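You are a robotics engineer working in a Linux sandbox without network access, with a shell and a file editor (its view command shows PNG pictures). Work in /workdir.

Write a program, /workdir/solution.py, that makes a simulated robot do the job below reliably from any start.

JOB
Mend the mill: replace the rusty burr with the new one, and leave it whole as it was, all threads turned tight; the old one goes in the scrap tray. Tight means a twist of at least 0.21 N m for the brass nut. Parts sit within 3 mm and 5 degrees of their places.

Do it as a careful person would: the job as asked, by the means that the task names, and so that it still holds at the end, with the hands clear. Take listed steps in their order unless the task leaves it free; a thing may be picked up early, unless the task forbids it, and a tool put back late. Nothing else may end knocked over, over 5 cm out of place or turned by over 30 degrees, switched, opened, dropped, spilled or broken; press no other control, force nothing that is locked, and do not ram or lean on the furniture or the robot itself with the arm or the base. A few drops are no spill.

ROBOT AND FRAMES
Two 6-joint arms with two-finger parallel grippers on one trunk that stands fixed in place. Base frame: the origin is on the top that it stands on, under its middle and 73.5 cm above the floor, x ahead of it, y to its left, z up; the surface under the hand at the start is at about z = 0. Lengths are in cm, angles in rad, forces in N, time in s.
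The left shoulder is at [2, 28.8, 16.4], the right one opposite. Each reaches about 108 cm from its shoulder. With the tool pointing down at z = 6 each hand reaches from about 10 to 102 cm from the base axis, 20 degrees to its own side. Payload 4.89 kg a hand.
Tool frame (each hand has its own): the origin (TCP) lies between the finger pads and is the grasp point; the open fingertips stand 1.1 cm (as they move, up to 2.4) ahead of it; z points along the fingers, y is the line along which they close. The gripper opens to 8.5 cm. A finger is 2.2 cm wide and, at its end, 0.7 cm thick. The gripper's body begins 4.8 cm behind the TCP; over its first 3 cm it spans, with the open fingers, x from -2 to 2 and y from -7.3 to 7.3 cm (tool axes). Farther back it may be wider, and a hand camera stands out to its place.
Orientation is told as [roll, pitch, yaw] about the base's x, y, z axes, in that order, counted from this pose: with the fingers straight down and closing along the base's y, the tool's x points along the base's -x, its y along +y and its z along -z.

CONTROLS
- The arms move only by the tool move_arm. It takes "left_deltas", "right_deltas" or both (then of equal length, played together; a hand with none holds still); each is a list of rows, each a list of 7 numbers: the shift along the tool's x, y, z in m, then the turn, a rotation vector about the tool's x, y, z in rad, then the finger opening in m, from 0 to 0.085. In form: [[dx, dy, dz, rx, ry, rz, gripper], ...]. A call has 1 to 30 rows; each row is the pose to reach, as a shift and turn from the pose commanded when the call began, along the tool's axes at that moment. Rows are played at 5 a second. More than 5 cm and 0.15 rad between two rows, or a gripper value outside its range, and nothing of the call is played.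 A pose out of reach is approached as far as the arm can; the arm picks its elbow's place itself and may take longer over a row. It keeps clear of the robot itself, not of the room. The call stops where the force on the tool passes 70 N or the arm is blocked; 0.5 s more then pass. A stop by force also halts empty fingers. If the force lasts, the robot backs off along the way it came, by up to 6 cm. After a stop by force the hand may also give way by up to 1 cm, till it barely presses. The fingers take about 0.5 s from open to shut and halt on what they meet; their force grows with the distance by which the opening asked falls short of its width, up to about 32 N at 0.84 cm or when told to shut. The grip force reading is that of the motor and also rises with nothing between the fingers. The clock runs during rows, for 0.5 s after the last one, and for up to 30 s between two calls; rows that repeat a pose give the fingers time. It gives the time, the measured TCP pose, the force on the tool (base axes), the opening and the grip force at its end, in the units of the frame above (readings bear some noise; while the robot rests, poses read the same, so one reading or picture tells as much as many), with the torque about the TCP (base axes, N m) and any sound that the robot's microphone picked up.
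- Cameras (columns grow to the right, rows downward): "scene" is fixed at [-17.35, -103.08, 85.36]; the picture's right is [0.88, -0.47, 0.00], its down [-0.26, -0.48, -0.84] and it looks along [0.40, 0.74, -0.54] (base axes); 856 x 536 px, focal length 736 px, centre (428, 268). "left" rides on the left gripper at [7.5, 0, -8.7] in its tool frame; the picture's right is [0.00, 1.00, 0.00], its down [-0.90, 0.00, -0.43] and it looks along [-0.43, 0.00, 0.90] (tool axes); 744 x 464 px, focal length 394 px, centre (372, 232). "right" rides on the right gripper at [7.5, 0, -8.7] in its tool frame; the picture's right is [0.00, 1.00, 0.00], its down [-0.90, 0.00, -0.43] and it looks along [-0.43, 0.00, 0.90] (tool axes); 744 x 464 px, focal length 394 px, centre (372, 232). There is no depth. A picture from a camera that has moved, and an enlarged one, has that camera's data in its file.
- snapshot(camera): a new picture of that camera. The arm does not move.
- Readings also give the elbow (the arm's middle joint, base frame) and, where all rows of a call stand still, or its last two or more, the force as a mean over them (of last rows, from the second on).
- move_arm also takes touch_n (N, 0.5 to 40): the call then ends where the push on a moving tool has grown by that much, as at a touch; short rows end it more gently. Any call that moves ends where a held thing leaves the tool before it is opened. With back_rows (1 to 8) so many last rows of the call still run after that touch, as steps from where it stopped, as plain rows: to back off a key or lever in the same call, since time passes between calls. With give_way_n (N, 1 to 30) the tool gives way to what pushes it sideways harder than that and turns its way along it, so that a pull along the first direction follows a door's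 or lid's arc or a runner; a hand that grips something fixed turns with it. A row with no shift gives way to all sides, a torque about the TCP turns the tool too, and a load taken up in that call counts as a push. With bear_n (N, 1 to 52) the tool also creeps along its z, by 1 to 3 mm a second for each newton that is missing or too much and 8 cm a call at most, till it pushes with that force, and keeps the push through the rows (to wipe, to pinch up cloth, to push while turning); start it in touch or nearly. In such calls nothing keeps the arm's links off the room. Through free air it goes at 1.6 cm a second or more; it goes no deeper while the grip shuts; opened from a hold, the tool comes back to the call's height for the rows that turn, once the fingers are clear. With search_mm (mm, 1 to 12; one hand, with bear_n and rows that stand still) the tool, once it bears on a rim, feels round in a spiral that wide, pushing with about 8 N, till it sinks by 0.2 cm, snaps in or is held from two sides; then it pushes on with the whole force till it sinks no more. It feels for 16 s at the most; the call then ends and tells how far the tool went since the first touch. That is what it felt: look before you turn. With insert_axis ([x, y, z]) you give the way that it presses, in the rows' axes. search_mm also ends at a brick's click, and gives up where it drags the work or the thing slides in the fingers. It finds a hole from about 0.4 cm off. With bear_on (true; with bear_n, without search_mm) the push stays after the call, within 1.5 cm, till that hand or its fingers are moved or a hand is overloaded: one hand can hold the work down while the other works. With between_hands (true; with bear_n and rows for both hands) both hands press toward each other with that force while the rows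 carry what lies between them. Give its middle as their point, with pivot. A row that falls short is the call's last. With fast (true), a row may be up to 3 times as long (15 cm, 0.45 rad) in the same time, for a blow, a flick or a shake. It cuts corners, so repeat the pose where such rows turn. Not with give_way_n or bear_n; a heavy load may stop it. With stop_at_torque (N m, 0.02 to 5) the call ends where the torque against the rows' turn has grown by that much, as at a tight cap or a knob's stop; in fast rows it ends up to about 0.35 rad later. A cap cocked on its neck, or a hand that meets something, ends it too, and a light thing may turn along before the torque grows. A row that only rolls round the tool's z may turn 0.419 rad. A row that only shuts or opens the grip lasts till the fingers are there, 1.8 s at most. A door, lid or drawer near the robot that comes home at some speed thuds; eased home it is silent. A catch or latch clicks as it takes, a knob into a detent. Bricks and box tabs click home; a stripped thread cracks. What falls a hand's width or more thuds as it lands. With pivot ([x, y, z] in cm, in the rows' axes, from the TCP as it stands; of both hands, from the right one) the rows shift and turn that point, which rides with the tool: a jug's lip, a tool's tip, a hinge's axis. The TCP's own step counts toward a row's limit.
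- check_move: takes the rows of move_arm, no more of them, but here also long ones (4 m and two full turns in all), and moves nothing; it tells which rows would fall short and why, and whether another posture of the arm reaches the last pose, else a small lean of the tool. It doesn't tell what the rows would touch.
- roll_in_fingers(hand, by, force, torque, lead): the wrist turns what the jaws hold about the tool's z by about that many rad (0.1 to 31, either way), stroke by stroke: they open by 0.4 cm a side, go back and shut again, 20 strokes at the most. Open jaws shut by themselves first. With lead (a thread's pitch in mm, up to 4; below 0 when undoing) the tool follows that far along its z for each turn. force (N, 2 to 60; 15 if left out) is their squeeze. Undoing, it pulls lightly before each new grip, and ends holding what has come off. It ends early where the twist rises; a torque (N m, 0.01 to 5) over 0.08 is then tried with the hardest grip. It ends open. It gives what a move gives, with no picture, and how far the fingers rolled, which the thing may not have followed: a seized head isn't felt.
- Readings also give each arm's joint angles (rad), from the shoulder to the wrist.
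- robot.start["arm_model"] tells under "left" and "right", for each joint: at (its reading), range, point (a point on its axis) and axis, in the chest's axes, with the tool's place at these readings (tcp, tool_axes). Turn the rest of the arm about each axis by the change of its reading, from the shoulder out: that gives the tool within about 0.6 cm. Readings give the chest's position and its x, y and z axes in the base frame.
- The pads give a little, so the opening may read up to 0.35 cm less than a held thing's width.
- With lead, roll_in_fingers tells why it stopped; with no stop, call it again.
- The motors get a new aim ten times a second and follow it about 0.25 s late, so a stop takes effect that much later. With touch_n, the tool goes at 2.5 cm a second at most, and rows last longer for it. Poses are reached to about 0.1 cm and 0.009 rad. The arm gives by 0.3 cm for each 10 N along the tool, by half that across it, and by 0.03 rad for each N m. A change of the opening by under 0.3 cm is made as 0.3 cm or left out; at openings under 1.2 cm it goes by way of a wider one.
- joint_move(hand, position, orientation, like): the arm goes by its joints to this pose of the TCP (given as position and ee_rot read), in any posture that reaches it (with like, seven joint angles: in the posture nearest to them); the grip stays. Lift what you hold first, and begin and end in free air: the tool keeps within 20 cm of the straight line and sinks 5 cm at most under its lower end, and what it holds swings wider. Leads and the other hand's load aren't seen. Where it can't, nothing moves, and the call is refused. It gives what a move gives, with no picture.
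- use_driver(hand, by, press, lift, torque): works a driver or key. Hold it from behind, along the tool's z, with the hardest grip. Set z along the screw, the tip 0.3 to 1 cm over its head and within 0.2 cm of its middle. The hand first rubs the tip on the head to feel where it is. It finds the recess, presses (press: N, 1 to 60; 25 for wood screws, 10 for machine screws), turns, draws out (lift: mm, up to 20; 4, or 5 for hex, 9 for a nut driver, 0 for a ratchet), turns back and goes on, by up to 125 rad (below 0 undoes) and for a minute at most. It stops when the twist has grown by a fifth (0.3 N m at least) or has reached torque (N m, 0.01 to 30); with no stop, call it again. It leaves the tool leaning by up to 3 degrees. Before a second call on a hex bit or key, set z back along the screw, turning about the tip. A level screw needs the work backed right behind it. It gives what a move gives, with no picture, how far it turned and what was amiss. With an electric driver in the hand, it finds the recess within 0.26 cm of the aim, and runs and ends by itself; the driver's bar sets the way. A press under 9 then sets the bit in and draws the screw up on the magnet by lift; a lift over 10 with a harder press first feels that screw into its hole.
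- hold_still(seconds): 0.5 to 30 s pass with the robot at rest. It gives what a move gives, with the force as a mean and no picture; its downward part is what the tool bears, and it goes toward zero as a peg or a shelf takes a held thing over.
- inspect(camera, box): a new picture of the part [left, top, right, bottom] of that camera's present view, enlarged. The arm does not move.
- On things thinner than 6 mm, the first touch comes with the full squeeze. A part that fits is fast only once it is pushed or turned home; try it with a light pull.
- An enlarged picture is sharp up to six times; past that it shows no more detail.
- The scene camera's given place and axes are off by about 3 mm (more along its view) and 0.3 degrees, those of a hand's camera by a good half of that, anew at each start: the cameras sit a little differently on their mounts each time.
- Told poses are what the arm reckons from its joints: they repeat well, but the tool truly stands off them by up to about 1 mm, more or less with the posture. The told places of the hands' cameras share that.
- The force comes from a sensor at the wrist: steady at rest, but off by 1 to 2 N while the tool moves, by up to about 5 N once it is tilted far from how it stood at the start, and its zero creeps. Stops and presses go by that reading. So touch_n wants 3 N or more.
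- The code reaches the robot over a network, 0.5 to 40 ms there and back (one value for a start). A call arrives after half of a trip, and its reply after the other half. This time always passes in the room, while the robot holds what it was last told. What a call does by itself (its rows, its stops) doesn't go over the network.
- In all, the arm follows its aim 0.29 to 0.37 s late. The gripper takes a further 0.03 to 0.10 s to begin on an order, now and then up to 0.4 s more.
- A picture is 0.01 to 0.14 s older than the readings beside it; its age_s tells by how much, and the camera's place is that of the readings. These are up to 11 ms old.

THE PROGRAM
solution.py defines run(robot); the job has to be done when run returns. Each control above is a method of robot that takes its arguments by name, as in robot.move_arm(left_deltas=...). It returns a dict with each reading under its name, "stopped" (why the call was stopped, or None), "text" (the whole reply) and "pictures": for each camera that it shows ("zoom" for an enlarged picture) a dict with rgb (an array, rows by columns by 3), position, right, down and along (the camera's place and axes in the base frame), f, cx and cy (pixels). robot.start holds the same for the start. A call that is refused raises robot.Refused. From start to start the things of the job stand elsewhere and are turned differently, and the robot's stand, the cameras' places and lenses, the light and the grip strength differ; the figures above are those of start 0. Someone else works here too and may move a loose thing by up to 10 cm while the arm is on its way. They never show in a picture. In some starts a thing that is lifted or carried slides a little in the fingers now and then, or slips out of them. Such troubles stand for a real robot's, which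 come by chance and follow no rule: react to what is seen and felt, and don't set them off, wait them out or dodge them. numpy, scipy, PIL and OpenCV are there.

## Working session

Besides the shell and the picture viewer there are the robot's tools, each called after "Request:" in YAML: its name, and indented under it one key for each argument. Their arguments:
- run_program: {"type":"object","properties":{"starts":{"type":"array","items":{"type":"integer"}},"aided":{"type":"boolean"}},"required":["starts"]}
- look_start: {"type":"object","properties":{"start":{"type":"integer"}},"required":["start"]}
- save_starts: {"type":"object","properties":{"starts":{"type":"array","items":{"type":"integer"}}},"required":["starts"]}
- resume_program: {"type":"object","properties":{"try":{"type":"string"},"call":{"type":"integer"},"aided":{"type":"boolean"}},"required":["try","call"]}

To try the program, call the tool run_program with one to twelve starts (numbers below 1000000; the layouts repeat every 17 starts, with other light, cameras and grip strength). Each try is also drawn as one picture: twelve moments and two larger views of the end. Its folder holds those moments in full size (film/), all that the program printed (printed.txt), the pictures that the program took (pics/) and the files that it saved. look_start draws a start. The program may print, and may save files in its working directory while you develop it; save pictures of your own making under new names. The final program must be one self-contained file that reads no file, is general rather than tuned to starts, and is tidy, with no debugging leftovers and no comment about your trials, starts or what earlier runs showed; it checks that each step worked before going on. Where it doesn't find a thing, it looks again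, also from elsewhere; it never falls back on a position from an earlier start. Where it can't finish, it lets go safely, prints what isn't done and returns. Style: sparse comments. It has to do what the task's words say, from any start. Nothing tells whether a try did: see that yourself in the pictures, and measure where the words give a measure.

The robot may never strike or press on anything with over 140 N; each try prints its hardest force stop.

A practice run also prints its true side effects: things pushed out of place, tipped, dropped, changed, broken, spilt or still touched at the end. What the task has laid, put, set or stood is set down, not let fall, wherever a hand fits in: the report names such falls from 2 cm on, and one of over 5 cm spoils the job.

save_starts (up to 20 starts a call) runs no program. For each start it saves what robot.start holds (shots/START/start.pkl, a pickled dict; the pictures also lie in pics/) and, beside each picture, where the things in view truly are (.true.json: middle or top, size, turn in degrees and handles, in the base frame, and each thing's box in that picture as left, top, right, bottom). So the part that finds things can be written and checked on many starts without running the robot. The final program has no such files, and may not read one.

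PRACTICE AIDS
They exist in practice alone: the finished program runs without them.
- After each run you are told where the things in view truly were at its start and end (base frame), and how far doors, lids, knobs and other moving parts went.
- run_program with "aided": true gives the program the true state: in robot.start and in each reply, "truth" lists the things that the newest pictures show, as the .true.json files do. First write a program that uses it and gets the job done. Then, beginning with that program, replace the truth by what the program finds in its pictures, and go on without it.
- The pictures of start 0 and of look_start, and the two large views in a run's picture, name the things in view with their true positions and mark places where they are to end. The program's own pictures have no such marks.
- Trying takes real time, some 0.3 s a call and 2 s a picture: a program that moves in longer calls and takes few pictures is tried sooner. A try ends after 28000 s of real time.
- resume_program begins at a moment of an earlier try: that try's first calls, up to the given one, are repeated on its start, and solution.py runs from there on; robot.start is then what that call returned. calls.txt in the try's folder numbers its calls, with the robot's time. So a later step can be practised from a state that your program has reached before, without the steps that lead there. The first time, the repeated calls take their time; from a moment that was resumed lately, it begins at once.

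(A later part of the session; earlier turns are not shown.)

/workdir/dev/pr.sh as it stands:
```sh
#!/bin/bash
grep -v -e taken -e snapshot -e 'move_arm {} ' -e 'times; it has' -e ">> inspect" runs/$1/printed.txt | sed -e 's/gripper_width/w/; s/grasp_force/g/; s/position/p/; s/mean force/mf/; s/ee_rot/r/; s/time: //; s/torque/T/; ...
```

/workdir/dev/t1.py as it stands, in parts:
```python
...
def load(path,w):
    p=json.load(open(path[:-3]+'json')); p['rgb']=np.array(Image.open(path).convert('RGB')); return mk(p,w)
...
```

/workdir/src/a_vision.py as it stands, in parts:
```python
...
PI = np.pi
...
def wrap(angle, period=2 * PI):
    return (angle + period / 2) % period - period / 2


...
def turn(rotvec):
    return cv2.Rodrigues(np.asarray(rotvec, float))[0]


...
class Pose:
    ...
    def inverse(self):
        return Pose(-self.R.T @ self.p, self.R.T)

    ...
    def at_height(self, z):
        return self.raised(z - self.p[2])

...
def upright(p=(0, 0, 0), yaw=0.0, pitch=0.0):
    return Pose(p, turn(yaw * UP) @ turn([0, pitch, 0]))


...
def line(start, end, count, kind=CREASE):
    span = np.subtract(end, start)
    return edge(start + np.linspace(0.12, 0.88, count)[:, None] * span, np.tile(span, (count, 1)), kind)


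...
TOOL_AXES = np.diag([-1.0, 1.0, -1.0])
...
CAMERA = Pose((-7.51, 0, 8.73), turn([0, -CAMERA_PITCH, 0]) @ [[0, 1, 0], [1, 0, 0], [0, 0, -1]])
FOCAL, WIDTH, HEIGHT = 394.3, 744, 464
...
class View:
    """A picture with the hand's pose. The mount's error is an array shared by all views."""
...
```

View /workdir/start0/pics/000_scene.png

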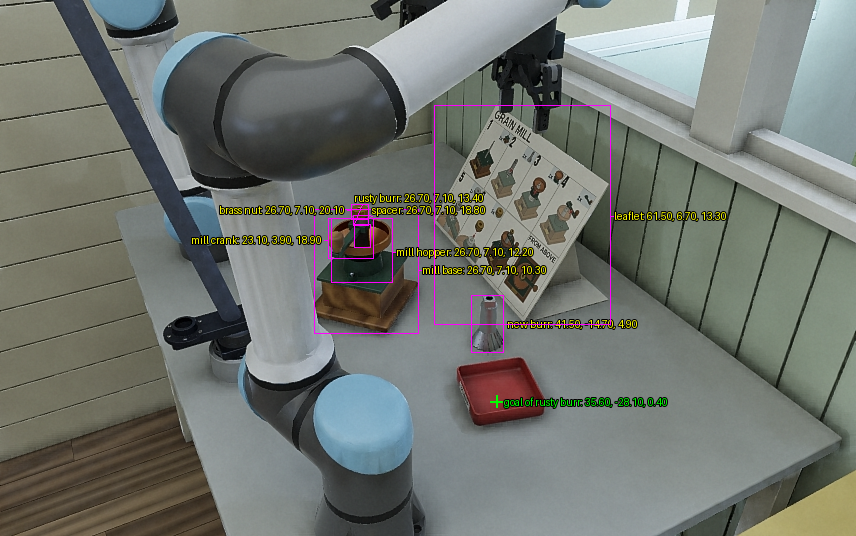

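```bash
cd /workdir; for i in 1 2 3 4 5 6 7; do echo "--- e$i"; cat dev/e$i.py; done; ls runs/011_start1 runs/011_start1/pics; ls shots/3 shots/3/pics; cat shots/3/pics/000_scene.true.json | head -c 2500
```

```text
--- e1
def run(robot):
    b=Bot(robot); A=b.Rr
    print(robot.start.get('truth'))
    print([x for x in dir(robot) if not x.startswith('_')])
    b.L.go([40,45,42])
    # leaflet
    A.go([45,4,36],down(0,-0.5))
    A.go([42,6,26],down(0,-0.5))
    A.snap()
    for box in ([0,0,248,155],[248,0,496,155],[496,0,744,155],[0,155,248,310],[248,155,496,310],[496,155,744,310]):
        b.call('inspect',camera='right',box=box)
    A.go([42,6,38],down(0))
    A.go([26.7,7.1,36],down(0))
    A.snap()
    A.go([26.7,7.1,26],down(0))
    A.snap()
    b.call('inspect',camera='right',box=[222,100,522,350])
    A.go([32,7.1,30],down(0))
    A.snap()
    b.call('inspect',camera='right',box=[222,0,522,250])
    A.go([26.7,-8,30],down(0))
    A.go([26.7,-8,20],down(1.57,-0.6))
    A.snap()
    A.go([26.7,-8,30],down(0))
    A.go([41.5,-14.7,15],down(0))
    A.snap()
    b.call('inspect',camera='right',box=[222,50,522,350])
--- e2
def run(robot):
    b=Bot(robot); A=b.Rr
    b.L.go([40,45,42])
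    A.go([26.7,7.1,32],down(0),grip=5)
    A.go([26.7,7.1,21.8],down(0),step=2)
    A.go([26.7,7.1,21.8],down(0),step=2)
    A.snap()
    for k in range(8):
        o=b.call('roll_in_fingers',hand='right',by=-6.28,force=30,torque=0.6,lead=-1.0)
        tr(b,'brass nut','mill base','mill crank')
    A.snap()
--- e3
def run(robot):
    b=Bot(robot); A=b.Rr; A.grip=0
    M=np.array([26.7,7.1,0]); my=np.radians(-138)
    A.go(A.p+2.5*Z,step=1)
    zoom(b,'right',M+22*Z,3)
    A.go(M+27*Z,0,(0,0))
    A.go([30,-12,27]); 
    for k in range(2): A.go()
    for k in range(5): A.go(A.cp+[0.03,0,0])
    for k in range(5): A.go(A.cp+[-0.03,0,0])
    for k in range(3): A.go(A.cp+[0,0.05,0],hold=3)
    A.go([28,-12,4]); A.go([28,-12,2],touch_n=4,step=0.3)
    A.go(grip=5); A.go(A.cp+6*Z); tr(b,'brass nut',cam='right')
    A.up(27); A.go(M+26*Z,0,(0,0),grip=8.5)
    zoom(b,'right',M+19*Z,3)
    A.go(M+[7.5,0,24]); zoom(b,'right',M+19*Z,2.5)
    A.go(M+[0,0,24],grip=4.5); 
    A.go(M+[0,0,24],my+np.pi); 
    A.go(M+[0,0,20],touch_n=4,step=0.3,grip=3.3)
    A.go(A.cp+0.1*Z)
    A.go(grip=0)
    A.go(A.cp+3*Z,step=0.5); tr(b,'spacer','mill crank')
    zoom(b,'right',M+21*Z,3)
    A.go(M+27*Z,0,(0,0)); A.go([21,-12,27]); A.go([21,-12,4]); A.go([21,-12,1.5],touch_n=4,step=0.3)
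    A.go(grip=5); A.go(A.cp+6*Z); tr(b,'spacer',cam='right')
    A.up(27); A.go(M+26*Z,0,(0,0),grip=8.5)
    zoom(b,'right',M+19*Z,3)
    A.go(M+[7.5,0,24]); zoom(b,'right',M+18.3*Z,2.5)
    A.go(M+[0,0,26]);
    A.go(M+[0,0,26],my+np.pi); A.snap()
--- e4
def run(robot):
    b=Bot(robot); A=b.Rr; A.grip=8.5
    M=np.array([26.7,7.1,0]); my=np.radians(-138)
    y=my+pi
    A.go(M+28*Z,y,(0,0)); zoom(b,'right',M+15*Z,6)
    # wall pinch, tool y radial
    G=M+4.85*dirv(y-pi/2)
    A.go(G+24*Z,grip=2.5); A.go(G+19*Z); A.go(G+15*Z,touch_n=4,step=0.3); A.up(A.cp[2]+0.2)
    A.snap()
    A.go(grip=0); tr(b,'mill hopper'); A.snap()
    A.up(A.cp[2]+2,step=0.5); tr(b,'mill hopper'); b.call('hold_still',seconds=1)
    A.up(32,step=2); A.snap(); tr(b,'mill hopper')
    A.go([42,-4,32]); A.up(11); A.up(7,touch_n=4,step=0.3); A.go(grip=2.5); A.up(20); 
    T=tr(b,'mill hopper',cam='right'); H=np.array(T['mill hopper']['centre'])*[1,1,0]
    A.go(H+22*Z,grip=8.5); zoom(b,'right',H+4*Z,7)
    A.go(H+[0,0,22],y+pi/2); A.go(H+22*Z+7.5*dirv(y+pi/2)); zoom(b,'right',H+4*Z,7)
    A.go(H+30*Z); A.go(M+28*Z); zoom(b,'right',M+12*Z,7)
    A.go(M+28*Z,y); A.go(M+22*Z,grip=4.5); A.go(M+18.5*Z,step=1,touch_n=5)
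    A.go(grip=0); A.snap(); A.up(32,step=2); tr(b,'rusty burr'); b.call('hold_still',seconds=1); zoom(b,'right',A.p-4*Z,5)
    A.go([35.6,-28.1,32]); A.up(13); A.up(9,touch_n=4,step=0.3); A.go(grip=4.5); A.up(32); tr(b,'rusty burr')
    A.go(M+26*Z,y+pi/2,grip=8.5); zoom(b,'right',M+12*Z,7)
    A.go(M+26*Z+7.5*dirv(y+pi/2)); zoom(b,'right',M+9*Z,7)
    A.go(M+28*Z-8*dirv(y+pi/2),tilt=(0,-0.7));  A.go(M+19*Z-8*dirv(y+pi/2)); zoom(b,'right',M+14*Z,8); zoom(b,'right',M+19.5*Z,2.5);  zoom(b,'right',M+9*Z+5*dirv(my),2.5)
    A.go(M+28*Z-8*dirv(y+pi/2)); A.go(tilt=(0,0))
--- e5
def run(robot):
    b=Bot(robot); A=b.Rr; A.grip=8.5; b.verbose=False
    M=np.array([26.7,7.1,0])
    for az in (3.0,1.5,0,-1.5):
        view(b,M+12*Z,32,az,64.6,11,'base'); keep(b,zoom(b,'right',M+19.5*Z,2.5),'stud')
    view(b,M+8*Z,40,0.73,35,12,'base')
    H=np.array([38.5,0,0])
    view(b,H+4*Z,36,1.3,35,6.5,'hopper'); view(b,H+4*Z,36,2.3,35,6.5,'hopper'); view(b,H+4*Z,30,2.6,55,6.5,'hopper'); view(b,H+4*Z,30,0.7,80,6.5,'hopper')
    B=np.array([41.5,-14.7,0])
    view(b,B+5*Z,34,0,35,6,'burr'); view(b,B+5*Z,26,0,64.6,5,'burr'); view(b,B+5*Z,26,1.5,64.6,5,'burr'); view(b,B+9*Z,22,1.5,88,2.5,'burr')
    C=np.array([16.3,-12,0])
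    view(b,C+2*Z,34,1.57,30,5,'crank'); view(b,C+2*Z,24,1.57,64.6,5,'crank'); view(b,C+2*Z,24,1.57,88,5,'crank'); view(b,C+1*Z+[4.4,0,0],24,2.5,50,2.6,'spacer')
    N=np.array([28.2,-12,0])
    view(b,N+1*Z,22,1.57,64.6,2.4,'nut'); view(b,N+1*Z,22,1.57,88,2.4,'nut')
    view(b,[35.6,-28.1,2],34,1.57,50,9,'tray')
    A.up(35); A.go([30,0,52],0,(0,0.44),hold=1); keep(b,A.snap(),'top')
--- e6
def run(robot):
    b=Bot(robot); A=b.Rr; A.grip=8.5; b.verbose=False
    C=np.array([16.3,-12,0])
    view(b,C+2*Z,34,-1.57,35,5,'crank'); view(b,C+2*Z,24,-1.57,64.6,5,'crank'); view(b,C+2*Z,24,-1.57,88,5,'crank'); view(b,C+1*Z+[4.4,0,0],24,-1.4,50,2.6,'spacer')
    N=np.array([28.2,-12,0])
    view(b,N+1*Z,22,1.57,64.6,2.4,'nut'); view(b,N+1*Z,22,1.57,88,2.4,'nut')
    view(b,[35.6,-28.1,2],34,3,50,9,'tray')
    A.up(35); A.go([30,0,52],0,(0,0.44),hold=1); keep(b,A.snap(),'top')
--- e7
def run(robot):
    b=Bot(robot); A=b.Rr; b.verbose=False
    b.L.go([37,58,46]); rng=np.random.default_rng(0)
    out=[]
    def rec(t): out.append((t,A.cp.copy(),A.p,np.r_[A.tilt,A.yaw],A.get('ee_rot')))
    for yaw,t in((0,'a'),(0.8,'b')):
        A.go([34,-8,30],yaw,(0,0))
        for k in range(30): A.go(A.cp+[0.03,0,0]); rec(t)
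        for k in range(30): A.go(np.array([34,-8,30])+np.r_[rng.normal(size=2)*.3,0]); rec(t.upper())
    for k in range(30): A.go(np.array([34,-8,30])+np.r_[rng.normal(size=3)*3]); rec('L')
    pickle.dump(out,open('out.pkl','wb'))
runs/011_start1:
calls.txt
film
film.png
out.pkl
pics
printed.txt
solution.py

runs/011_start1/pics:
000_left.json
000_left.png
000_right.json
000_right.png
000_scene.json
000_scene.png
shots/3:
pics
start.pkl

shots/3/pics:
000_left.json
000_left.png
000_left.true.json
000_right.json
000_right.png
000_right.true.json
000_scene.json
000_scene.png
000_scene.true.json
{"time_s": 0.0, "things": [{"name": "mill base", "centre": [38.5, 16.4, 10.3], "size": [16.4, 16.5, 20.7], "yaw": -66.0, "tilt": 0, "foot_top_z": [0.0, 20.7], "box": [414, 252, 554, 426]}, {"name": "new burr", "centre": [23.2, -0.8, 4.9], "size": [6.1, 6.1, 9.8], "yaw": -173.0, "tilt": 0, "foot_top_z": [0.0, 9.8], "box": [624, 294, 669, 365]}, {"name": "mill hopper", "centre": [38.5, 16.4, 12.2], "size": [11.6, 11.3, 7.4], "yaw": -66.0, "tilt": 0, "foot_top_z": [8.5, 15.9], "box": [448, 256, 539, 358]}, {"name": "mill crank", "centre": [40.5, 12.0, 18.9], "size": [12.9, 3.4, 4.2], "yaw": -66.0, "tilt": 1, "foot_top_z": [16.7, 21.2], "box": [478, 201, 521, 288]}, {"name": "spacer", "centre": [38.5, 16.4, 18.8], "size": [2.9, 2.7, 0.9], "yaw": -66.0, "tilt": 0, "foot_top_z": [18.4, 19.3], "box": [483, 262, 507, 276]}, {"name": "brass nut", "centre": [38.5, 16.4, 20.1], "size": [3.2, 3.0, 1.7], "yaw": -66.0, "tilt": 0, "foot_top_z": [19.3, 21.0], "box": [482, 244, 509, 268]}, {"name": "rusty burr", "centre": [38.5, 16.4, 13.4], "size": [6.1, 6.1, 9.8], "yaw": -66.0, "tilt": 0, "foot_top_z": [8.5, 18.3], "box": [477, 284, 506, 313]}, {"name": "mill scrap", "top": [42.6, -13.2, 0.4], "size":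 [11.4, 11.4], "yaw": -89.0}, {"name": "scrap tray", "centre": [42.6, -13.2, 1.4], "size": [12.0, 12.0, 2.8], "yaw": -89.0, "tilt": 0, "foot_top_z": [0.0, 2.8], "box": [523, 212, 621, 285]}]}
```

```bash
cd /workdir; cat > dev/truth.py <<'E'
import json,glob
def truth_of(s):
    T={}
    for f in glob.glob('/workdir/shots/%d/pics/*.true.json'%(s%17)):
        for t in json.load(open(f))['things']: T[t['name']]=t
    return T
if __name__=='__main__':
    for s in range(17):
        T=truth_of(s)
        print(s,' | '.join('%s %s %s'%(n,T[n]['centre'][:2],T[n]['yaw']) if n in T else n+' ?' for n in ('mill base','new burr','scrap tray','leaflet')), [n for n in T if n not in ('mill base','new burr','scrap tray','leaflet','mill hopper','mill crank','spacer','brass nut','rusty burr','mill scrap')])
E
python3 dev/truth.py; python3 - <<'E'
import pickle
for s in (0,3,9):
    d=pickle.load(open('/workdir/shots/%d/start.pkl'%s,'rb'))
    print({k:v for k,v in d.items() if k not in('pictures','text','arm_model','truth')})
print(d['arm_model']['right'])
print({k:(v if k!='rgb' else v.shape) for k,v in d['pictures']['right'].items()})
E
```

```text
0 mill base [26.7, 7.1] -138.0 | new burr [41.5, -14.7] 68.0 | scrap tray ? | leaflet [61.5, 6.7] -94.0 []
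1 mill base [40.4, 5.9] -95.0 | new burr [21.9, -7.7] 157.0 | scrap tray [39.2, -26.7] -121.0 | leaflet [66.2, -0.7] -85.0 []
2 mill base [26.5, 6.7] -91.0 | new burr [44.4, -12.2] 110.0 | scrap tray ? | leaflet [68.5, 2.4] -92.0 []
3 mill base [38.5, 16.4] -66.0 | new burr [23.2, -0.8] -173.0 | scrap tray [42.6, -13.2] -89.0 | leaflet ? []
4 mill base [25.5, 11.5] -79.0 | new burr [25.1, -5.4] 25.0 | scrap tray [25.9, -23.6] 18.0 | leaflet [55.7, -1.5] -72.0 []
5 mill base [24.8, 7.6] -143.0 | new burr [46.9, 7.2] 46.0 | scrap tray [36.1, -24.2] -77.0 | leaflet [64.1, 4.8] -94.0 []
6 mill base [43.6, 1.7] -125.0 | new burr [24.3, -11.9] -120.0 | scrap tray [45.9, -26.6] -79.0 | leaflet [69.7, 2.4] -85.0 []
7 mill base [26.5, 14.9] -90.0 | new burr [28.3, -8.3] -170.0 | scrap tray [42.2, -23.0] -62.0 | leaflet [54.6, 16.8] -84.0 []
8 mill base [32.1, 11.9] -102.0 | new burr [20.9, -10.6] -37.0 | scrap tray [35.3, -12.2] 70.0 | leaflet [61.6, -3.1] -87.0 []
9 mill base [27.2, 0.5] -93.0 | new burr [34.7, -22.8] -56.0 | scrap tray [50.7, -1.3] -151.0 | leaflet [71.8, 0.5] -91.0 []
10 mill base [20.5, 11.2] -149.0 | new burr [44.8, 2.0] 57.0 | scrap tray [37.8, -20.1] -156.0 | leaflet [62.7, 19.9] -90.0 []
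11 mill base [41.9, 12.0] -133.0 | new burr [37.9, -25.9] 30.0 | scrap tray [44.3, -9.3] -61.0 | leaflet [66.9, 10.8] -86.0 []
12 mill base [38.3, -1.7] -85.0 | new burr [39.0, 21.0] -50.0 | scrap tray [49.8, -23.3] -52.0 | leaflet [63.8, 12.7] -94.0 []
13 mill base [36.7, 14.4] -25.0 | new burr [20.6, -4.8] -133.0 | scrap tray [34.8, -7.2] 180.0 | leaflet [66.1, 3.4] -84.0 []
14 mill base [41.0, 21.6] -151.0 | new burr [40.3, -5.7] 14.0 | scrap tray [43.6, -19.1] -71.0 | leaflet [69.4, 5.2] -93.0 []
15 mill base [35.9, 12.6] -138.0 | new burr [15.7, -5.3] -15.0 | scrap tray ? | leaflet [62.9, 6.0] -83.0 []
16 mill base [33.2, 8.7] -112.0 | new burr [38.2, -11.6] -48.0 | scrap tray ? | leaflet [67.4, -3.8] -80.0 []
{'stopped': None, 'time': 0.0, 'left_position': [44.6, 16.16, 43.07], 'left_ee_rot': [0.0, -0.002, -0.002], 'left_contact_force': [0.0, 0.0, 0.0], 'left_torque': [0.0, 0.0, 0.0], 'left_gripper_width': 8.53, 'left_grasp_force': 0.1, 'left_joint angles': [0.297, -0.091, 0.0, 1.443, 1.354, 1.571, 0.295], 'left_elbow': [2.09, 42.51, 58.71], 'right_position': [44.66, -16.05, 43.46], 'right_ee_rot': [0.0, 0.002, -0.002], 'right_contact_force': [0.0, 0.0, 0.0], 'right_torque': [0.0, 0.0, 0.0], 'right_gripper_width': 8.53, 'right_grasp_force': 0.1, 'right_joint angles': [0.298, -0.082, 0.0, 1.422, 1.339, 1.571, 0.3], 'right_elbow': [2.4, -42.41, 58.8], 'chest position': [0.01, 0.0, 16.41], 'chest axes': [[1.0, -0.0002, 0.0], [0.0002, 1.0, 0.0], [0.0, 0.0, 1.0]]}
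{'stopped': None, 'time': 0.0, 'left_position': [51.0, 46.91, 40.02], 'left_ee_rot': [0.0, 0.0, 0.0], 'left_contact_force': [0.0, 0.0, 0.0], 'left_torque': [0.0, 0.0, 0.0], 'left_gripper_width': 8.53, 'left_grasp_force': 0.1, 'left_joint angles': [-0.41, -0.131, 0.0, 1.557, 1.426, 1.571, -0.41], 'left_elbow': [1.2, 39.09, 58.51], 'right_position': [38.22, -6.97, 42.53], 'right_ee_rot': [0.0, 0.0, 0.0], 'right_contact_force': [0.0, 0.0, 0.0], 'right_torque': [0.0, 0.0, 0.0], 'right_gripper_width': 8.53, 'right_grasp_force': 0.2, 'right_joint angles': [0.541, -0.065, 0.0, 1.433, 1.368, 1.571, 0.543], 'right_elbow': [3.29, -42.79, 58.81], 'chest position': [-0.02, 0.02, 16.41], 'chest axes': [[1.0, -0.0002, 0.0], [0.0002, 1.0, 0.0], [0.0, 0.0, 1.0]]}
{'stopped': None, 'time': 0.0, 'left_position': [56.94, 30.39, 39.76], 'left_ee_rot': [0.002, 0.0, -0.002], 'left_contact_force': [0.0, 0.0, 0.0], 'left_torque': [0.0, 0.0, 0.0], 'left_gripper_width': 8.5, 'left_grasp_force': 0.1, 'left_joint angles': [-0.035, 0.038, 0.0, 1.401, 1.44, 1.573, -0.035], 'left_elbow': [7.72, 41.4, 58.91], 'right_position': [53.61, -16.47, 35.49], 'right_ee_rot': [0.0, 0.0, 0.0], 'right_contact_force': [0.0, 0.0, 0.0], 'right_torque': [0.0, 0.0, 0.0], 'right_gripper_width': 8.5, 'right_grasp_force': 0.1, 'right_joint angles': [0.241, 0.073, 0.0, 1.475, 1.548, 1.571, 0.241], 'right_elbow': [8.91, -40.6, 58.8], 'chest position': [-0.01, 0.0, 16.39], 'chest axes': [[1.0, 0.0, 0.0], [0.0, 1.0, 0.0], [0.0, 0.0, 1.0]]}
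{'at': [0.24103, 0.07365, 0.0, 1.47445, 1.54881, 1.57027, 0.24068], 'range': [[-2.96706, 2.96706], [-1.65806, 1.95477], [0.0, 0.0], [0.03491, 2.86234], [-1.15192, 4.76475], [-2.96706, 2.96706], [-3.05433, 3.05433]], 'point': [[6.0, -42.0, 0.0], [2.71, -28.6, 0.0], [2.71, -28.6, 0.0], [8.87, -40.57, 42.39], [46.92, -31.22, 43.28], [43.89, -18.89, 43.28], [53.61, -16.49, 33.29]], 'axis': [[0.0, 0.0, 1.0], [-0.2387, 0.9711, 0.0], [0.0, 0.0, 0.0], [-0.2387, 0.9711, 0.0], [0.2387, -0.9711, 0.0], [-0.9711, -0.2387, -0.0009], [0.0007, 0.0008, -1.0]], 'slides': [False, False, False, False, False, False, False], 'tcp': [53.62, -16.48, 19.09], 'tool_axes': [[-1.0, -0.0004, -0.0007], [-0.0004, 1.0, 0.0008], [0.0007, 0.0008, -1.0]]}
{'position': array([ 46.04, -16.44,  44.22]), 'right': array([-1.2e-03,  1.0e+00,  3.0e-04]), 'down': array([9.021e-01, 9.000e-04, 4.315e-01]), 'along': array([ 4.315e-01,  8.000e-04, -9.021e-01]), 'f': 394.3, 'cx': 372.0, 'cy': 232.0, 'age_s': 0.019, 'rgb': (464, 744, 3)}
```

```bash
cd /workdir; dev/pr.sh 003_start0 330 | head -40; dev/pr.sh 007_start0 250 | head -70
```

```text
   2.3 p[44.67 -16.05 43.47] r[0.0 0.002 -0.002] F[0.1 0.0 -0.1] T[0.0 0.01 0.01] w: 8.53 g: 0.0
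   4.5 p[26.64 7.1 32.0] r[-0.005 0.0 -0.002] F[-0.3 -0.5 0.3] T[0.09 -0.07 0.0] w: 4.99 g: 0.1
   6.3 p[26.8 7.14 21.84] r[0.003 0.0 -0.002] F[-0.5 -0.2 0.3] T[0.02 -0.08 0.03] w: 4.99 g: 0.0
   7.2 p[26.64 7.08 21.72] r[0.003 0.0 0.007] F[-0.4 -0.4 0.0] T[0.07 -0.06 0.01] w: 4.99 g: 0.1
>> roll_in_fingers {'hand': 'right' 'by': -6.28 'force': 30 'T': 0.6 'lead': -1.0} pics []
   33.1 p[26.68 7.05 21.86] r[0.002 -0.004 -3.142] F[-0.1 -0.2 0.0] mf[-0.24 -0.13 -0.34] T[0.04 -0.01 0.01] w: 4.63 g: 0.0 fingers rolled: -6.283 strokes: 3
   TRUE brass nut [26.7 7.1 20.2] -141.0 0 [19.4 21.1]
   TRUE mill base [26.7 7.1 10.3] -138.0 0 [0.0 20.7]
   TRUE mill crank [23.1 3.8 18.8] -138.0 4 [16.2 21.3]
>> roll_in_fingers {'hand': 'right' 'by': -6.28 'force': 30 'T': 0.6 'lead': -1.0} pics []
   68.0 p[26.68 7.06 21.94] r[0.007 -0.004 3.137] F[-0.5 -0.2 0.0] mf[-0.25 -0.26 0.02] T[0.06 -0.09 0.01] w: 4.52 g: 0.2 fingers rolled: -6.283 strokes: 3
   TRUE brass nut [26.7 7.1 20.4] -143.0 0 [19.5 21.2]
   TRUE mill base [26.7 7.1 10.3] -138.0 0 [0.0 20.7]
   TRUE mill crank [23.1 3.8 18.7] -138.0 5 [16.1 21.4]
>> roll_in_fingers {'hand': 'right' 'by': -6.28 'force': 30 'T': 0.6 'lead': -1.0} pics []
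   102.0 p[26.67 7.05 22.05] r[0.0 0.004 3.138] F[-0.2 0.0 0.0] mf[-0.25 0.01 -0.1] T[0.02 -0.03 0.0] w: 4.52 g: 0.0 fingers rolled: -6.283 strokes: 3
   TRUE brass nut [26.7 7.1 20.5] -144.0 0 [19.6 21.3]
   TRUE mill base [26.7 7.1 10.3] -138.0 0 [0.0 20.7]
   TRUE mill crank [23.1 3.8 18.7] -138.0 5 [16.1 21.4]
>> roll_in_fingers {'hand': 'right' 'by': -6.28 'force': 30 'T': 0.6 'lead': -1.0} pics []
   135.7 p[26.7 7.04 22.17] r[-0.003 -0.002 3.133] F[-0.5 0.0 0.0] mf[-0.32 0.02 0.1] T[0.0 -0.06 0.0] w: 4.52 g: 0.1 fingers rolled: -6.283 strokes: 3
   TRUE brass nut [26.7 7.1 20.6] -144.0 0 [19.8 21.5]
   TRUE mill base [26.7 7.1 10.3] -138.0 0 [0.0 20.7]
   TRUE mill crank [23.1 3.8 18.7] -138.0 5 [16.1 21.4]
>> roll_in_fingers {'hand': 'right' 'by': -6.28 'force': 30 'T': 0.6 'lead': -1.0} pics []
   170.8 p[26.74 7.07 22.24] r[0.011 -0.01 3.135] F[-0.4 0.0 0.1] mf[-0.29 -0.08 0.06] T[0.01 -0.07 0.0] w: 4.52 g: 0.2 fingers rolled: -6.283 strokes: 3
   TRUE brass nut [26.7 7.1 20.7] -144.0 0 [19.9 21.6]
   TRUE mill base [26.7 7.1 10.3] -138.0 0 [0.0 20.7]
   TRUE mill crank [23.1 3.8 18.7] -138.0 5 [16.1 21.4]
>> roll_in_fingers {'hand': 'right' 'by': -6.28 'force': 30 'T': 0.6 'lead': -1.0} pics []
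   205.6 p[26.66 7.06 22.38] r[0.005 0.003 3.138] F[-0.3 0.1 0.3] mf[-0.3 0.0 0.32] T[0.01 -0.04 0.01] w: 4.52 g: 0.1 fingers rolled: -6.283 strokes: 3
   TRUE brass nut [26.7 7.1 20.9] -144.0 0 [20.0 21.7]
   TRUE mill base [26.7 7.1 10.3] -138.0 0 [0.0 20.7]
   TRUE mill crank [23.1 3.8 18.7] -138.0 5 [16.1 21.4]
>> roll_in_fingers {'hand': 'right' 'by': -6.28 'force': 30 'T': 0.6 'lead': -1.0} pics []
   223.7 p[26.68 7.06 22.88] r[0.005 0.005 -2.801] F[-0.6 0.0 -0.6] T[0.01 -0.09 0.0] w: 2.99 g: 31.4 fingers rolled: -3.491 strokes: 2 stopped: it has come off its thread and is still held
   TRUE brass nut [26.7 7.0 21.3] 56.0 1 [20.5 22.2]
   TRUE mill base [26.7 7.1 10.3] -138.0 0 [0.0 20.7]
   TRUE mill crank [23.1 3.8 18.7] -138.0 5 [16.1 21.4]

   287.9 p[26.68 7.13 27.93] r[-0.002 -0.005 0.732] F[-0.2 -0.3 -0.6] T[0.06 -0.04 -0.01] w: 8.53 g: 0.1 err mm [-0.2  0.3 -0.7] mrad [ 2. -5. -1.]
   289.6 p[29.94 3.48 23.92] r[-0.002 -0.005 0.732] F[-0.3 -0.1 0.4] T[0.01 -0.03 0.01] w: 2.52 g: 0.0 err mm [-0.1 -0.2 -0.8] mrad [ 2. -5. -1.]
   290.6 p[29.93 3.48 18.95] r[-0.002 -0.004 0.732] F[-0.4 -0.1 0.2] T[0.04 -0.06 0.01] w: 2.52 g: 0.1 err mm [-0.2 -0.2 -0.5] mrad [ 1. -4. -1.]
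>> move_arm {'touch_n': 4} pics []
   293.3 p[29.95 3.54 16.59] r[0.0 -0.004 0.732] F[0.2 -0.4 0.7] T[0.08 0.0 0.02] w: 2.52 g: 0.1 stopped in row 11 (right hand): TOUCH err mm [0.  0.4 0. ] mrad [ 3. -3. -1.]
   294.2 p[29.94 3.53 16.79] r[-0.002 -0.005 0.732] F[-0.1 -0.6 -0.3] T[0.06 -0.04 0.03] w: 2.52 g: 0.1 err mm [-0.1  0.3  0. ] mrad [ 2. -5. -1.]
   295.2 p[30.19 3.31 16.96] r[-0.016 -0.005 0.74] F[5.9 -9.0 3.8] mf[4.34 -6.77 2.79] T[-0.21 -0.23 0.3] w: 0.57 g: 31.5 err mm [ 2.4 -1.9  1.7] mrad [ -8. -14.   7.]
   TRUE mill hopper [26.6 7.2 12.3] -138.0 1 [8.4 16.1]
   296.8 p[29.97 3.54 18.69] r[-0.007 -0.003 0.731] F[-0.2 -0.3 -3.8] T[-0.09 -0.17 -0.01] w: 0.57 g: 31.4 err mm [ 0.2  0.4 -1. ] mrad [-3. -7. -2.]
   TRUE mill hopper [26.5 7.5 14.0] -139.0 2 [10.1 17.9]
>> hold_still {'seconds': 1} pics []
   298.4 p[29.97 3.53 18.68] r[-0.009 -0.003 0.731] F[-0.1 -0.1 -3.9] mf[-0.12 -0.17 -3.92] T[-0.12 -0.15 -0.01] w: 0.57 g: 30.9
   300.5 p[29.92 3.43 31.98] r[-0.007 -0.003 0.731] F[-0.8 -0.8 -4.0] T[-0.03 -0.24 0.0] w: 0.57 g: 31.1 err mm [-0.3 -0.7 -0.2] mrad [-3. -7. -2.]
   TRUE mill hopper [26.4 7.3 27.0] -141.0 1 [23.2 30.9]
   302.2 p[41.99 -4.11 32.03] r[-0.005 -0.002 0.731] F[-0.2 0.1 -3.7] T[-0.15 -0.17 0.0] w: 0.57 g: 30.9 err mm [-0.1 -1.1  0.3] mrad [-2. -5. -2.]
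   304.0 p[42.0 -4.07 11.0] r[0.002 -0.005 0.73] F[-0.5 -0.2 -3.2] T[-0.1 -0.22 0.03] w: 0.57 g: 30.6 err mm [ 0.  -0.7  0. ] mrad [ 5. -2. -3.]
>> move_arm {'touch_n': 4} pics []
   306.8 p[42.08 -3.99 8.53] r[0.005 -0.005 0.73] F[0.2 -0.4 -1.7] T[-0.01 -0.11 0.01] w: 0.57 g: 30.9 stopped in row 11 (right hand): TOUCH err mm [0.8 0.1 0. ] mrad [ 7. -0. -3.]
   307.9 p[42.08 -4.0 8.52] r[0.005 -0.005 0.73] F[-0.2 -0.4 0.3] mf[-0.13 -0.4 -0.08] T[0.07 -0.03 0.02] w: 2.47 g: 0.1 err mm [ 0.8  0.  -0.1] mrad [ 7. -0. -3.]
   309.2 p[41.98 -4.02 19.95] r[0.002 0.0 0.73] F[-0.1 -0.3 0.2] T[0.04 -0.02 -0.01] w: 2.47 g: 0.0 err mm [-0.2 -0.2 -0.5] mrad [ 1.  1. -3.]
   TRUE mill hopper [38.5 0.0 3.7] -141.0 0 [0.0 7.4]
   310.9 p[38.54 0.01 21.96] r[0.002 0.0 0.73] F[-0.3 0.0 0.1] T[0.0 -0.06 0.0] w: 8.53 g: 0.1 err mm [ 0.4  0.1 -0.4] mrad [ 1.  1. -3.]
   314.0 p[38.56 0.02 21.94] r[-0.002 -0.003 2.301] F[-0.1 -0.6 0.0] T[0.1 -0.02 0.01] w: 8.53 g: 0.0 err mm [ 0.6  0.2 -0.6] mrad [ 4.  1. -3.]
   315.1 p[33.49 5.59 21.94] r[0.0 0.002 2.297] F[-0.3 -0.4 -0.1] T[0.08 -0.05 0.0] w: 8.53 g: 0.0 err mm [ 0.1  0.2 -0.6] mrad [-1. -1. -7.]
   316.3 p[38.49 -0.07 29.98] r[-0.002 -0.005 2.299] F[-0.7 -0.2 0.0] T[0.01 -0.1 0.0] w: 8.53 g: 0.0 err mm [-0.1 -0.7 -0.2] mrad [ 5.  2. -5.]
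   317.8 p[26.7 7.12 28.0] r[-0.002 0.0 2.297] F[-0.1 -0.1 -0.1] T[0.03 -0.02 0.02] w: 8.53 g: 0.1 err mm [0.  0.2 0. ] mrad [ 1. -1. -7.]
   320.9 p[26.72 7.11 27.98] r[0.0 0.0 0.731] F[-0.2 -0.3 -0.1] T[0.05 -0.04 0.0] w: 8.53 g: 0.0 err mm [ 0.2  0.1 -0.2] mrad [ 0.  0. -2.]
   321.9 p[26.74 7.14 21.98] r[0.0 0.0 0.731] F[-0.2 -0.1 0.4] T[0.03 -0.03 0.03] w: 4.52 g: 0.1 err mm [ 0.4  0.4 -0.2] mrad [ 0.  0. -2.]
>> move_arm {'touch_n': 5} pics []
   323.9 p[26.73 7.13 18.48] r[0.0 0.0 0.731] F[-0.1 -0.1 0.1] T[0.02 -0.04 0.02] w: 4.52 g: 0.1 err mm [ 0.3  0.3 -0.2] mrad [ 0.  0. -2.]
   325.0 p[26.7 7.12 18.5] r[0.002 0.0 0.731] F[-1.6 -1.1 1.0] mf[-1.19 -0.84 0.92] T[0.08 0.01 0.02] w: 2.91 g: 32.2 err mm [0.  0.2 0. ] mrad [ 1.  1. -2.]
   327.1 p[26.66 7.05 32.02] r[0.0 0.0 0.731] F[-0.2 0.0 -4.4] T[0.02 -0.04 -0.01] w: 2.91 g: 31.9 err mm [-0.4 -0.5  0.2] mrad [ 0.  0. -2.]
   TRUE rusty burr [26.6 7.0 26.9] -138.0 0 [22.0 31.8]
>> hold_still {'seconds': 1} pics []
   328.6 p[26.67 7.06 31.99] r[0.0 0.0 0.731] F[-0.5 0.1 -4.7] mf[-0.26 -0.07 -4.53] T[-0.01 -0.07 0.0] w: 2.91 g: 31.7
   331.5 p[35.46 -28.15 31.9] r[0.002 -0.002 0.731] F[0.0 -0.2 -4.7] T[0.05 0.02 0.02] w: 2.91 g: 32.1 err mm [-1.4 -0.5 -1. ] mrad [ 3. -0. -2.]
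   333.1 p[35.51 -28.08 12.97] r[0.002 -0.002 0.731] F[-0.4 0.0 -4.4] T[0.01 -0.06 0.03] w: 2.91 g: 32.3 err mm [-0.9  0.2 -0.3] mrad [ 3. -0. -2.]
>> move_arm {'touch_n': 4} pics []
   335.8 p[35.56 -28.09 10.43] r[0.002 -0.002 0.731] F[-0.3 0.0 -2.4] T[0.02 -0.09 0.01] w: 2.91 g: 31.7 stopped in row 11 (right hand): TOUCH err mm [-0.4  0.1  0. ] mrad [ 3. -0. -2.]
   336.9 p[35.56 -28.09 10.43] r[0.002 -0.002 0.731] F[-0.5 0.1 0.4] mf[-0.34 0.01 -0.17] T[0.0 -0.08 0.02] w: 4.47 g: 0.0 err mm [-0.4  0.1  0. ] mrad [ 3. -0. -2.]
   338.7 p[35.46 -28.15 32.01] r[0.002 -0.003 0.731] F[0.1 -0.2 -0.4] T[0.04 0.0 0.0] w: 4.52 g: 0.1 err mm [-1.4 -0.5  0.1] mrad [ 3. -1. -2.]
   TRUE rusty burr [35.5 -28.2 5.3] -138.0 0 [0.4 10.2]
   341.9 p[26.69 7.09 26.05] r[-0.002 0.002 2.306] F[-0.6 -0.6 -0.1] T[0.11 -0.1 0.0] w: 8.53 g: 0.1 err mm [-0.1 -0.1  0.5] mrad [-0. -3.  2.]
   343.0 p[21.67 12.74 26.05] r[-0.002 0.004 2.302] F[0.1 -0.1 -0.3] T[0.05 0.0 0.0] w: 8.53 g: 0.2 err mm [-0.1  0.7  0.5] mrad [-2. -4. -2.]
   344.7 p[32.09 1.17 28.09] r[-0.009 -0.702 2.302] F[-0.4 -2.7 -1.5] T[0.41 0.06 -0.2] w: 8.53 g: 0.1 err mm [0.4 0.2 0.9] mrad [ 6. -4. -8.]
   345.9 p[32.04 1.13 19.03] r[-0.003 -0.701 2.3] F[-0.3 -3.0 -0.9] T[0.39 0.03 -0.19] w: 8.48 g: 0.1 err mm [-0.1 -0.2  0.3] mrad [ 2. -1. -6.]
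   347.3 p[32.03 1.09 28.12] r[-0.005 -0.698 2.298] F[-0.2 -2.5 -1.5] T[0.39 0.06 -0.18] w: 8.53 g: 0.2 err mm [-0.2 -0.6  1.2] mrad [ 1. -4. -9.]
   348.9 p[32.02 1.13 28.01] r[-0.005 -0.002 2.301] F[-0.3 -0.4 0.3] T[0.06 -0.05 0.0] w: 8.48 g: 0.1 err mm [-0.3 -0.2  0.1] mrad [ 5. -2. -3.]
```

```bash
cd /workdir; cat > src/b_hand.py <<'E'

# ---------------------------------------------------------------- the arm

class Unfinished(Exception):
    """The job cannot go on."""


class Mishap(Exception):
    """A step failed and may be tried again."""


OPEN = 8.5
ARM_BASE, WRIST_OFFSET, WRIST_RANGE = np.array([6.0, -42.0]), 13.3, 2.8


def from_state(state):
    return Pose(state[:3], Rotation.from_euler("xyz", state[3:]).as_matrix())


def arm_yaw(point):
    x, y = point[:2] - ARM_BASE
    return np.arctan2(y, x) - np.arcsin(min(1.0, WRIST_OFFSET / np.hypot(x, y)))


def to_state(pose):
    """Position, roll, pitch and the yaw that lies within the wrist's turn."""
    roll, pitch, yaw = Rotation.from_matrix(pose.R).as_euler("xyz")
    return np.r_[pose.p, roll, pitch, arm_yaw(pose.p) + wrap(yaw - arm_yaw(pose.p))]


def wrist_turn(pose):
    return abs(to_state(pose)[5] - arm_yaw(pose.p))


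def between(start, goal, pace, turn_pace=0.13):
    change = goal - start
    angle = np.linalg.norm(change[3:5]) + abs(change[5])
    count = max(1, int(np.ceil(max(np.linalg.norm(change[:3]) / pace, angle / turn_pace))))
    return np.linspace(start, goal, count + 1)[1:]


def as_rows(start, states, opening):
    moves = [from_state(start).inverse @ from_state(state) for state in states]
    return [np.r_[TOOL_AXES @ move.p / 100, TOOL_AXES @ Rotation.from_matrix(move.R).as_rotvec(), opening / 100].tolist()
            for move in moves]


class Hand:
    """The right hand. Rows count from the pose last commanded, which is kept in `aim`."""

    def __init__(self, robot):
        self.robot, self.reading = robot, dict(robot.start)
        self.mount_error, self.bias = np.zeros(6), np.zeros(6)
        self.opening = min(self.width, OPEN)
        self.take_in(robot.start["pictures"]["right"])
        self.aim = self.state

    def call(self, control, **arguments):
        reply = getattr(self.robot, control)(**arguments)
        self.reading.update(reply)
        return reply

    @property
    def state(self):
        state = np.r_[self.reading["right_position"], self.reading["right_ee_rot"]] + self.bias
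        joints = self.reading["right_joint angles"]
        state[5] = joints[0] - joints[-1] + wrap(state[5] - joints[0] + joints[-1])
        return state

    @property
    def pose(self):
        return from_state(self.state)

    @property
    def width(self):
        return self.reading["right_gripper_width"]

    @property
    def force(self):
        return np.array(self.reading["right_contact_force"])

    def take_in(self, picture):
        axes = np.transpose([picture["right"], picture["down"], picture["along"]])
        pose = Pose(picture["position"], Rotation.from_matrix(axes).as_matrix()) @ CAMERA.inverse
        difference = to_state(pose) - self.state
        self.bias += np.r_[difference[:3], wrap(difference[3:])]
        return View(picture, pose, self.width, self.mount_error)

    def look(self, points=None):
        """A picture, enlarged round the points if any are given."""
        if points is not None:
            seen = (self.pose @ CAMERA).inverse(points)
            size = np.array([WIDTH, HEIGHT])
            pixels = size / 2 + FOCAL * seen[:, :2] / np.maximum(seen[:, 2:], 1)
            share = max(((np.ptp(pixels, axis=0) + 30) / size).max(), 1 / 4)
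            if share < 0.8:
                corner = np.clip((pixels.min(0) + pixels.max(0) - share * size) / 2, 0, (1 - share) * size)
                box = np.r_[corner, corner + share * size].round().astype(int).tolist()
                return self.take_in(self.call("inspect", camera="right", box=box)["pictures"]["zoom"])
        return self.take_in(self.call("snapshot", camera="right")["pictures"]["right"])

    def move(self, pose, pace=4.0, rest=0, **options):
        """Goes there in a straight line. Returns why it stopped early, or None."""
        states = between(self.aim, to_state(pose), pace)
        for first in range(0, len(states), 22):
            part = list(states[first:first + 22])
            part += part[-1:] * rest * (first + 22 >= len(states))
            reply = self.call("move_arm", right_deltas=as_rows(self.aim, part, self.opening), **options)
            way = part[-1] - self.aim
            if reply["stopped"] and "on the row" in reply["text"] and way[:3].any():
                self.aim = self.aim + way * ((self.state - self.aim)[:3] @ way[:3]) / (way[:3] @ way[:3])
            elif reply["stopped"] or "out of reach" in reply["text"] or "bear_n" in options:
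                self.aim = self.state
            else:
                self.aim = part[-1]
            if reply["stopped"] or "out of reach" in reply["text"]:
                return reply["stopped"] or "out of reach"

    def go(self, pose, pace=4.0, rest=0):
        """A move through free air, after which the aim is drawn toward where the hand came to stand."""
        stopped = self.move(pose, pace, rest)
        if stopped:
            raise Mishap(stopped)
        self.aim += 0.4 * (self.state - self.aim)

    def grip(self, opening):
        self.opening = opening
        self.move(from_state(self.aim), rest=2)

    def reaches(self, *poses):
        states = [self.aim]
        for pose in poses:
            states += list(between(states[-1], to_state(pose), 20.0, 1.0))
        if np.ptp(np.array(states)[:, 5]) > 2 * PI:
            return False
        return "fall short" not in self.robot.check_move(right_deltas=as_rows(self.aim, states[1:], self.opening))["text"]


def park_left(robot):
    start = np.r_[robot.start["left_position"], robot.start["left_ee_rot"]]
    states = between(start, np.array([37, 58, 46, 0, 0, 0]), 4.0)
    for first in range(0, len(states), 30):
        robot.move_arm(left_deltas=as_rows(start, states[first:first + 30], OPEN))
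        start = states[first:first + 30][-1]

E
cat > dev/s1.py <<'E'
import pickle
def run(robot):
    h=Hand(robot); park_left(robot)
    out=[]
    h.go(h.pose.at_height(48))
    for p,yaw,pitch in (((33,-22,48),0,0.3),((33,0,48),0,0.3),((33,22,48),0,0.3),((33,8,48),1.57,0.3),((33,-14,48),-1.57,0.3)):
        h.go(upright(p,yaw,pitch),rest=1)
        b=h.bias.copy(); r=h.call('snapshot',camera='right'); v=h.take_in(r['pictures']['right'])
        print(np.round((h.state-h.aim)*[10,10,10,1e3,1e3,1e3],1),'bias',np.round(h.bias*[10,10,10,1e3,1e3,1e3],1))
        out.append((r['pictures']['right'],v.hand.p,v.hand.R,h.width))
    print(h.reaches(upright((20,-20,3),1.0)),h.reaches(upright((12,-30,3),1.0)))
    pickle.dump(out,open('survey.pkl','wb'))
E
cat src/a_vision.py src/b_hand.py dev/s1.py > solution.py
```

```text
(no output)
```

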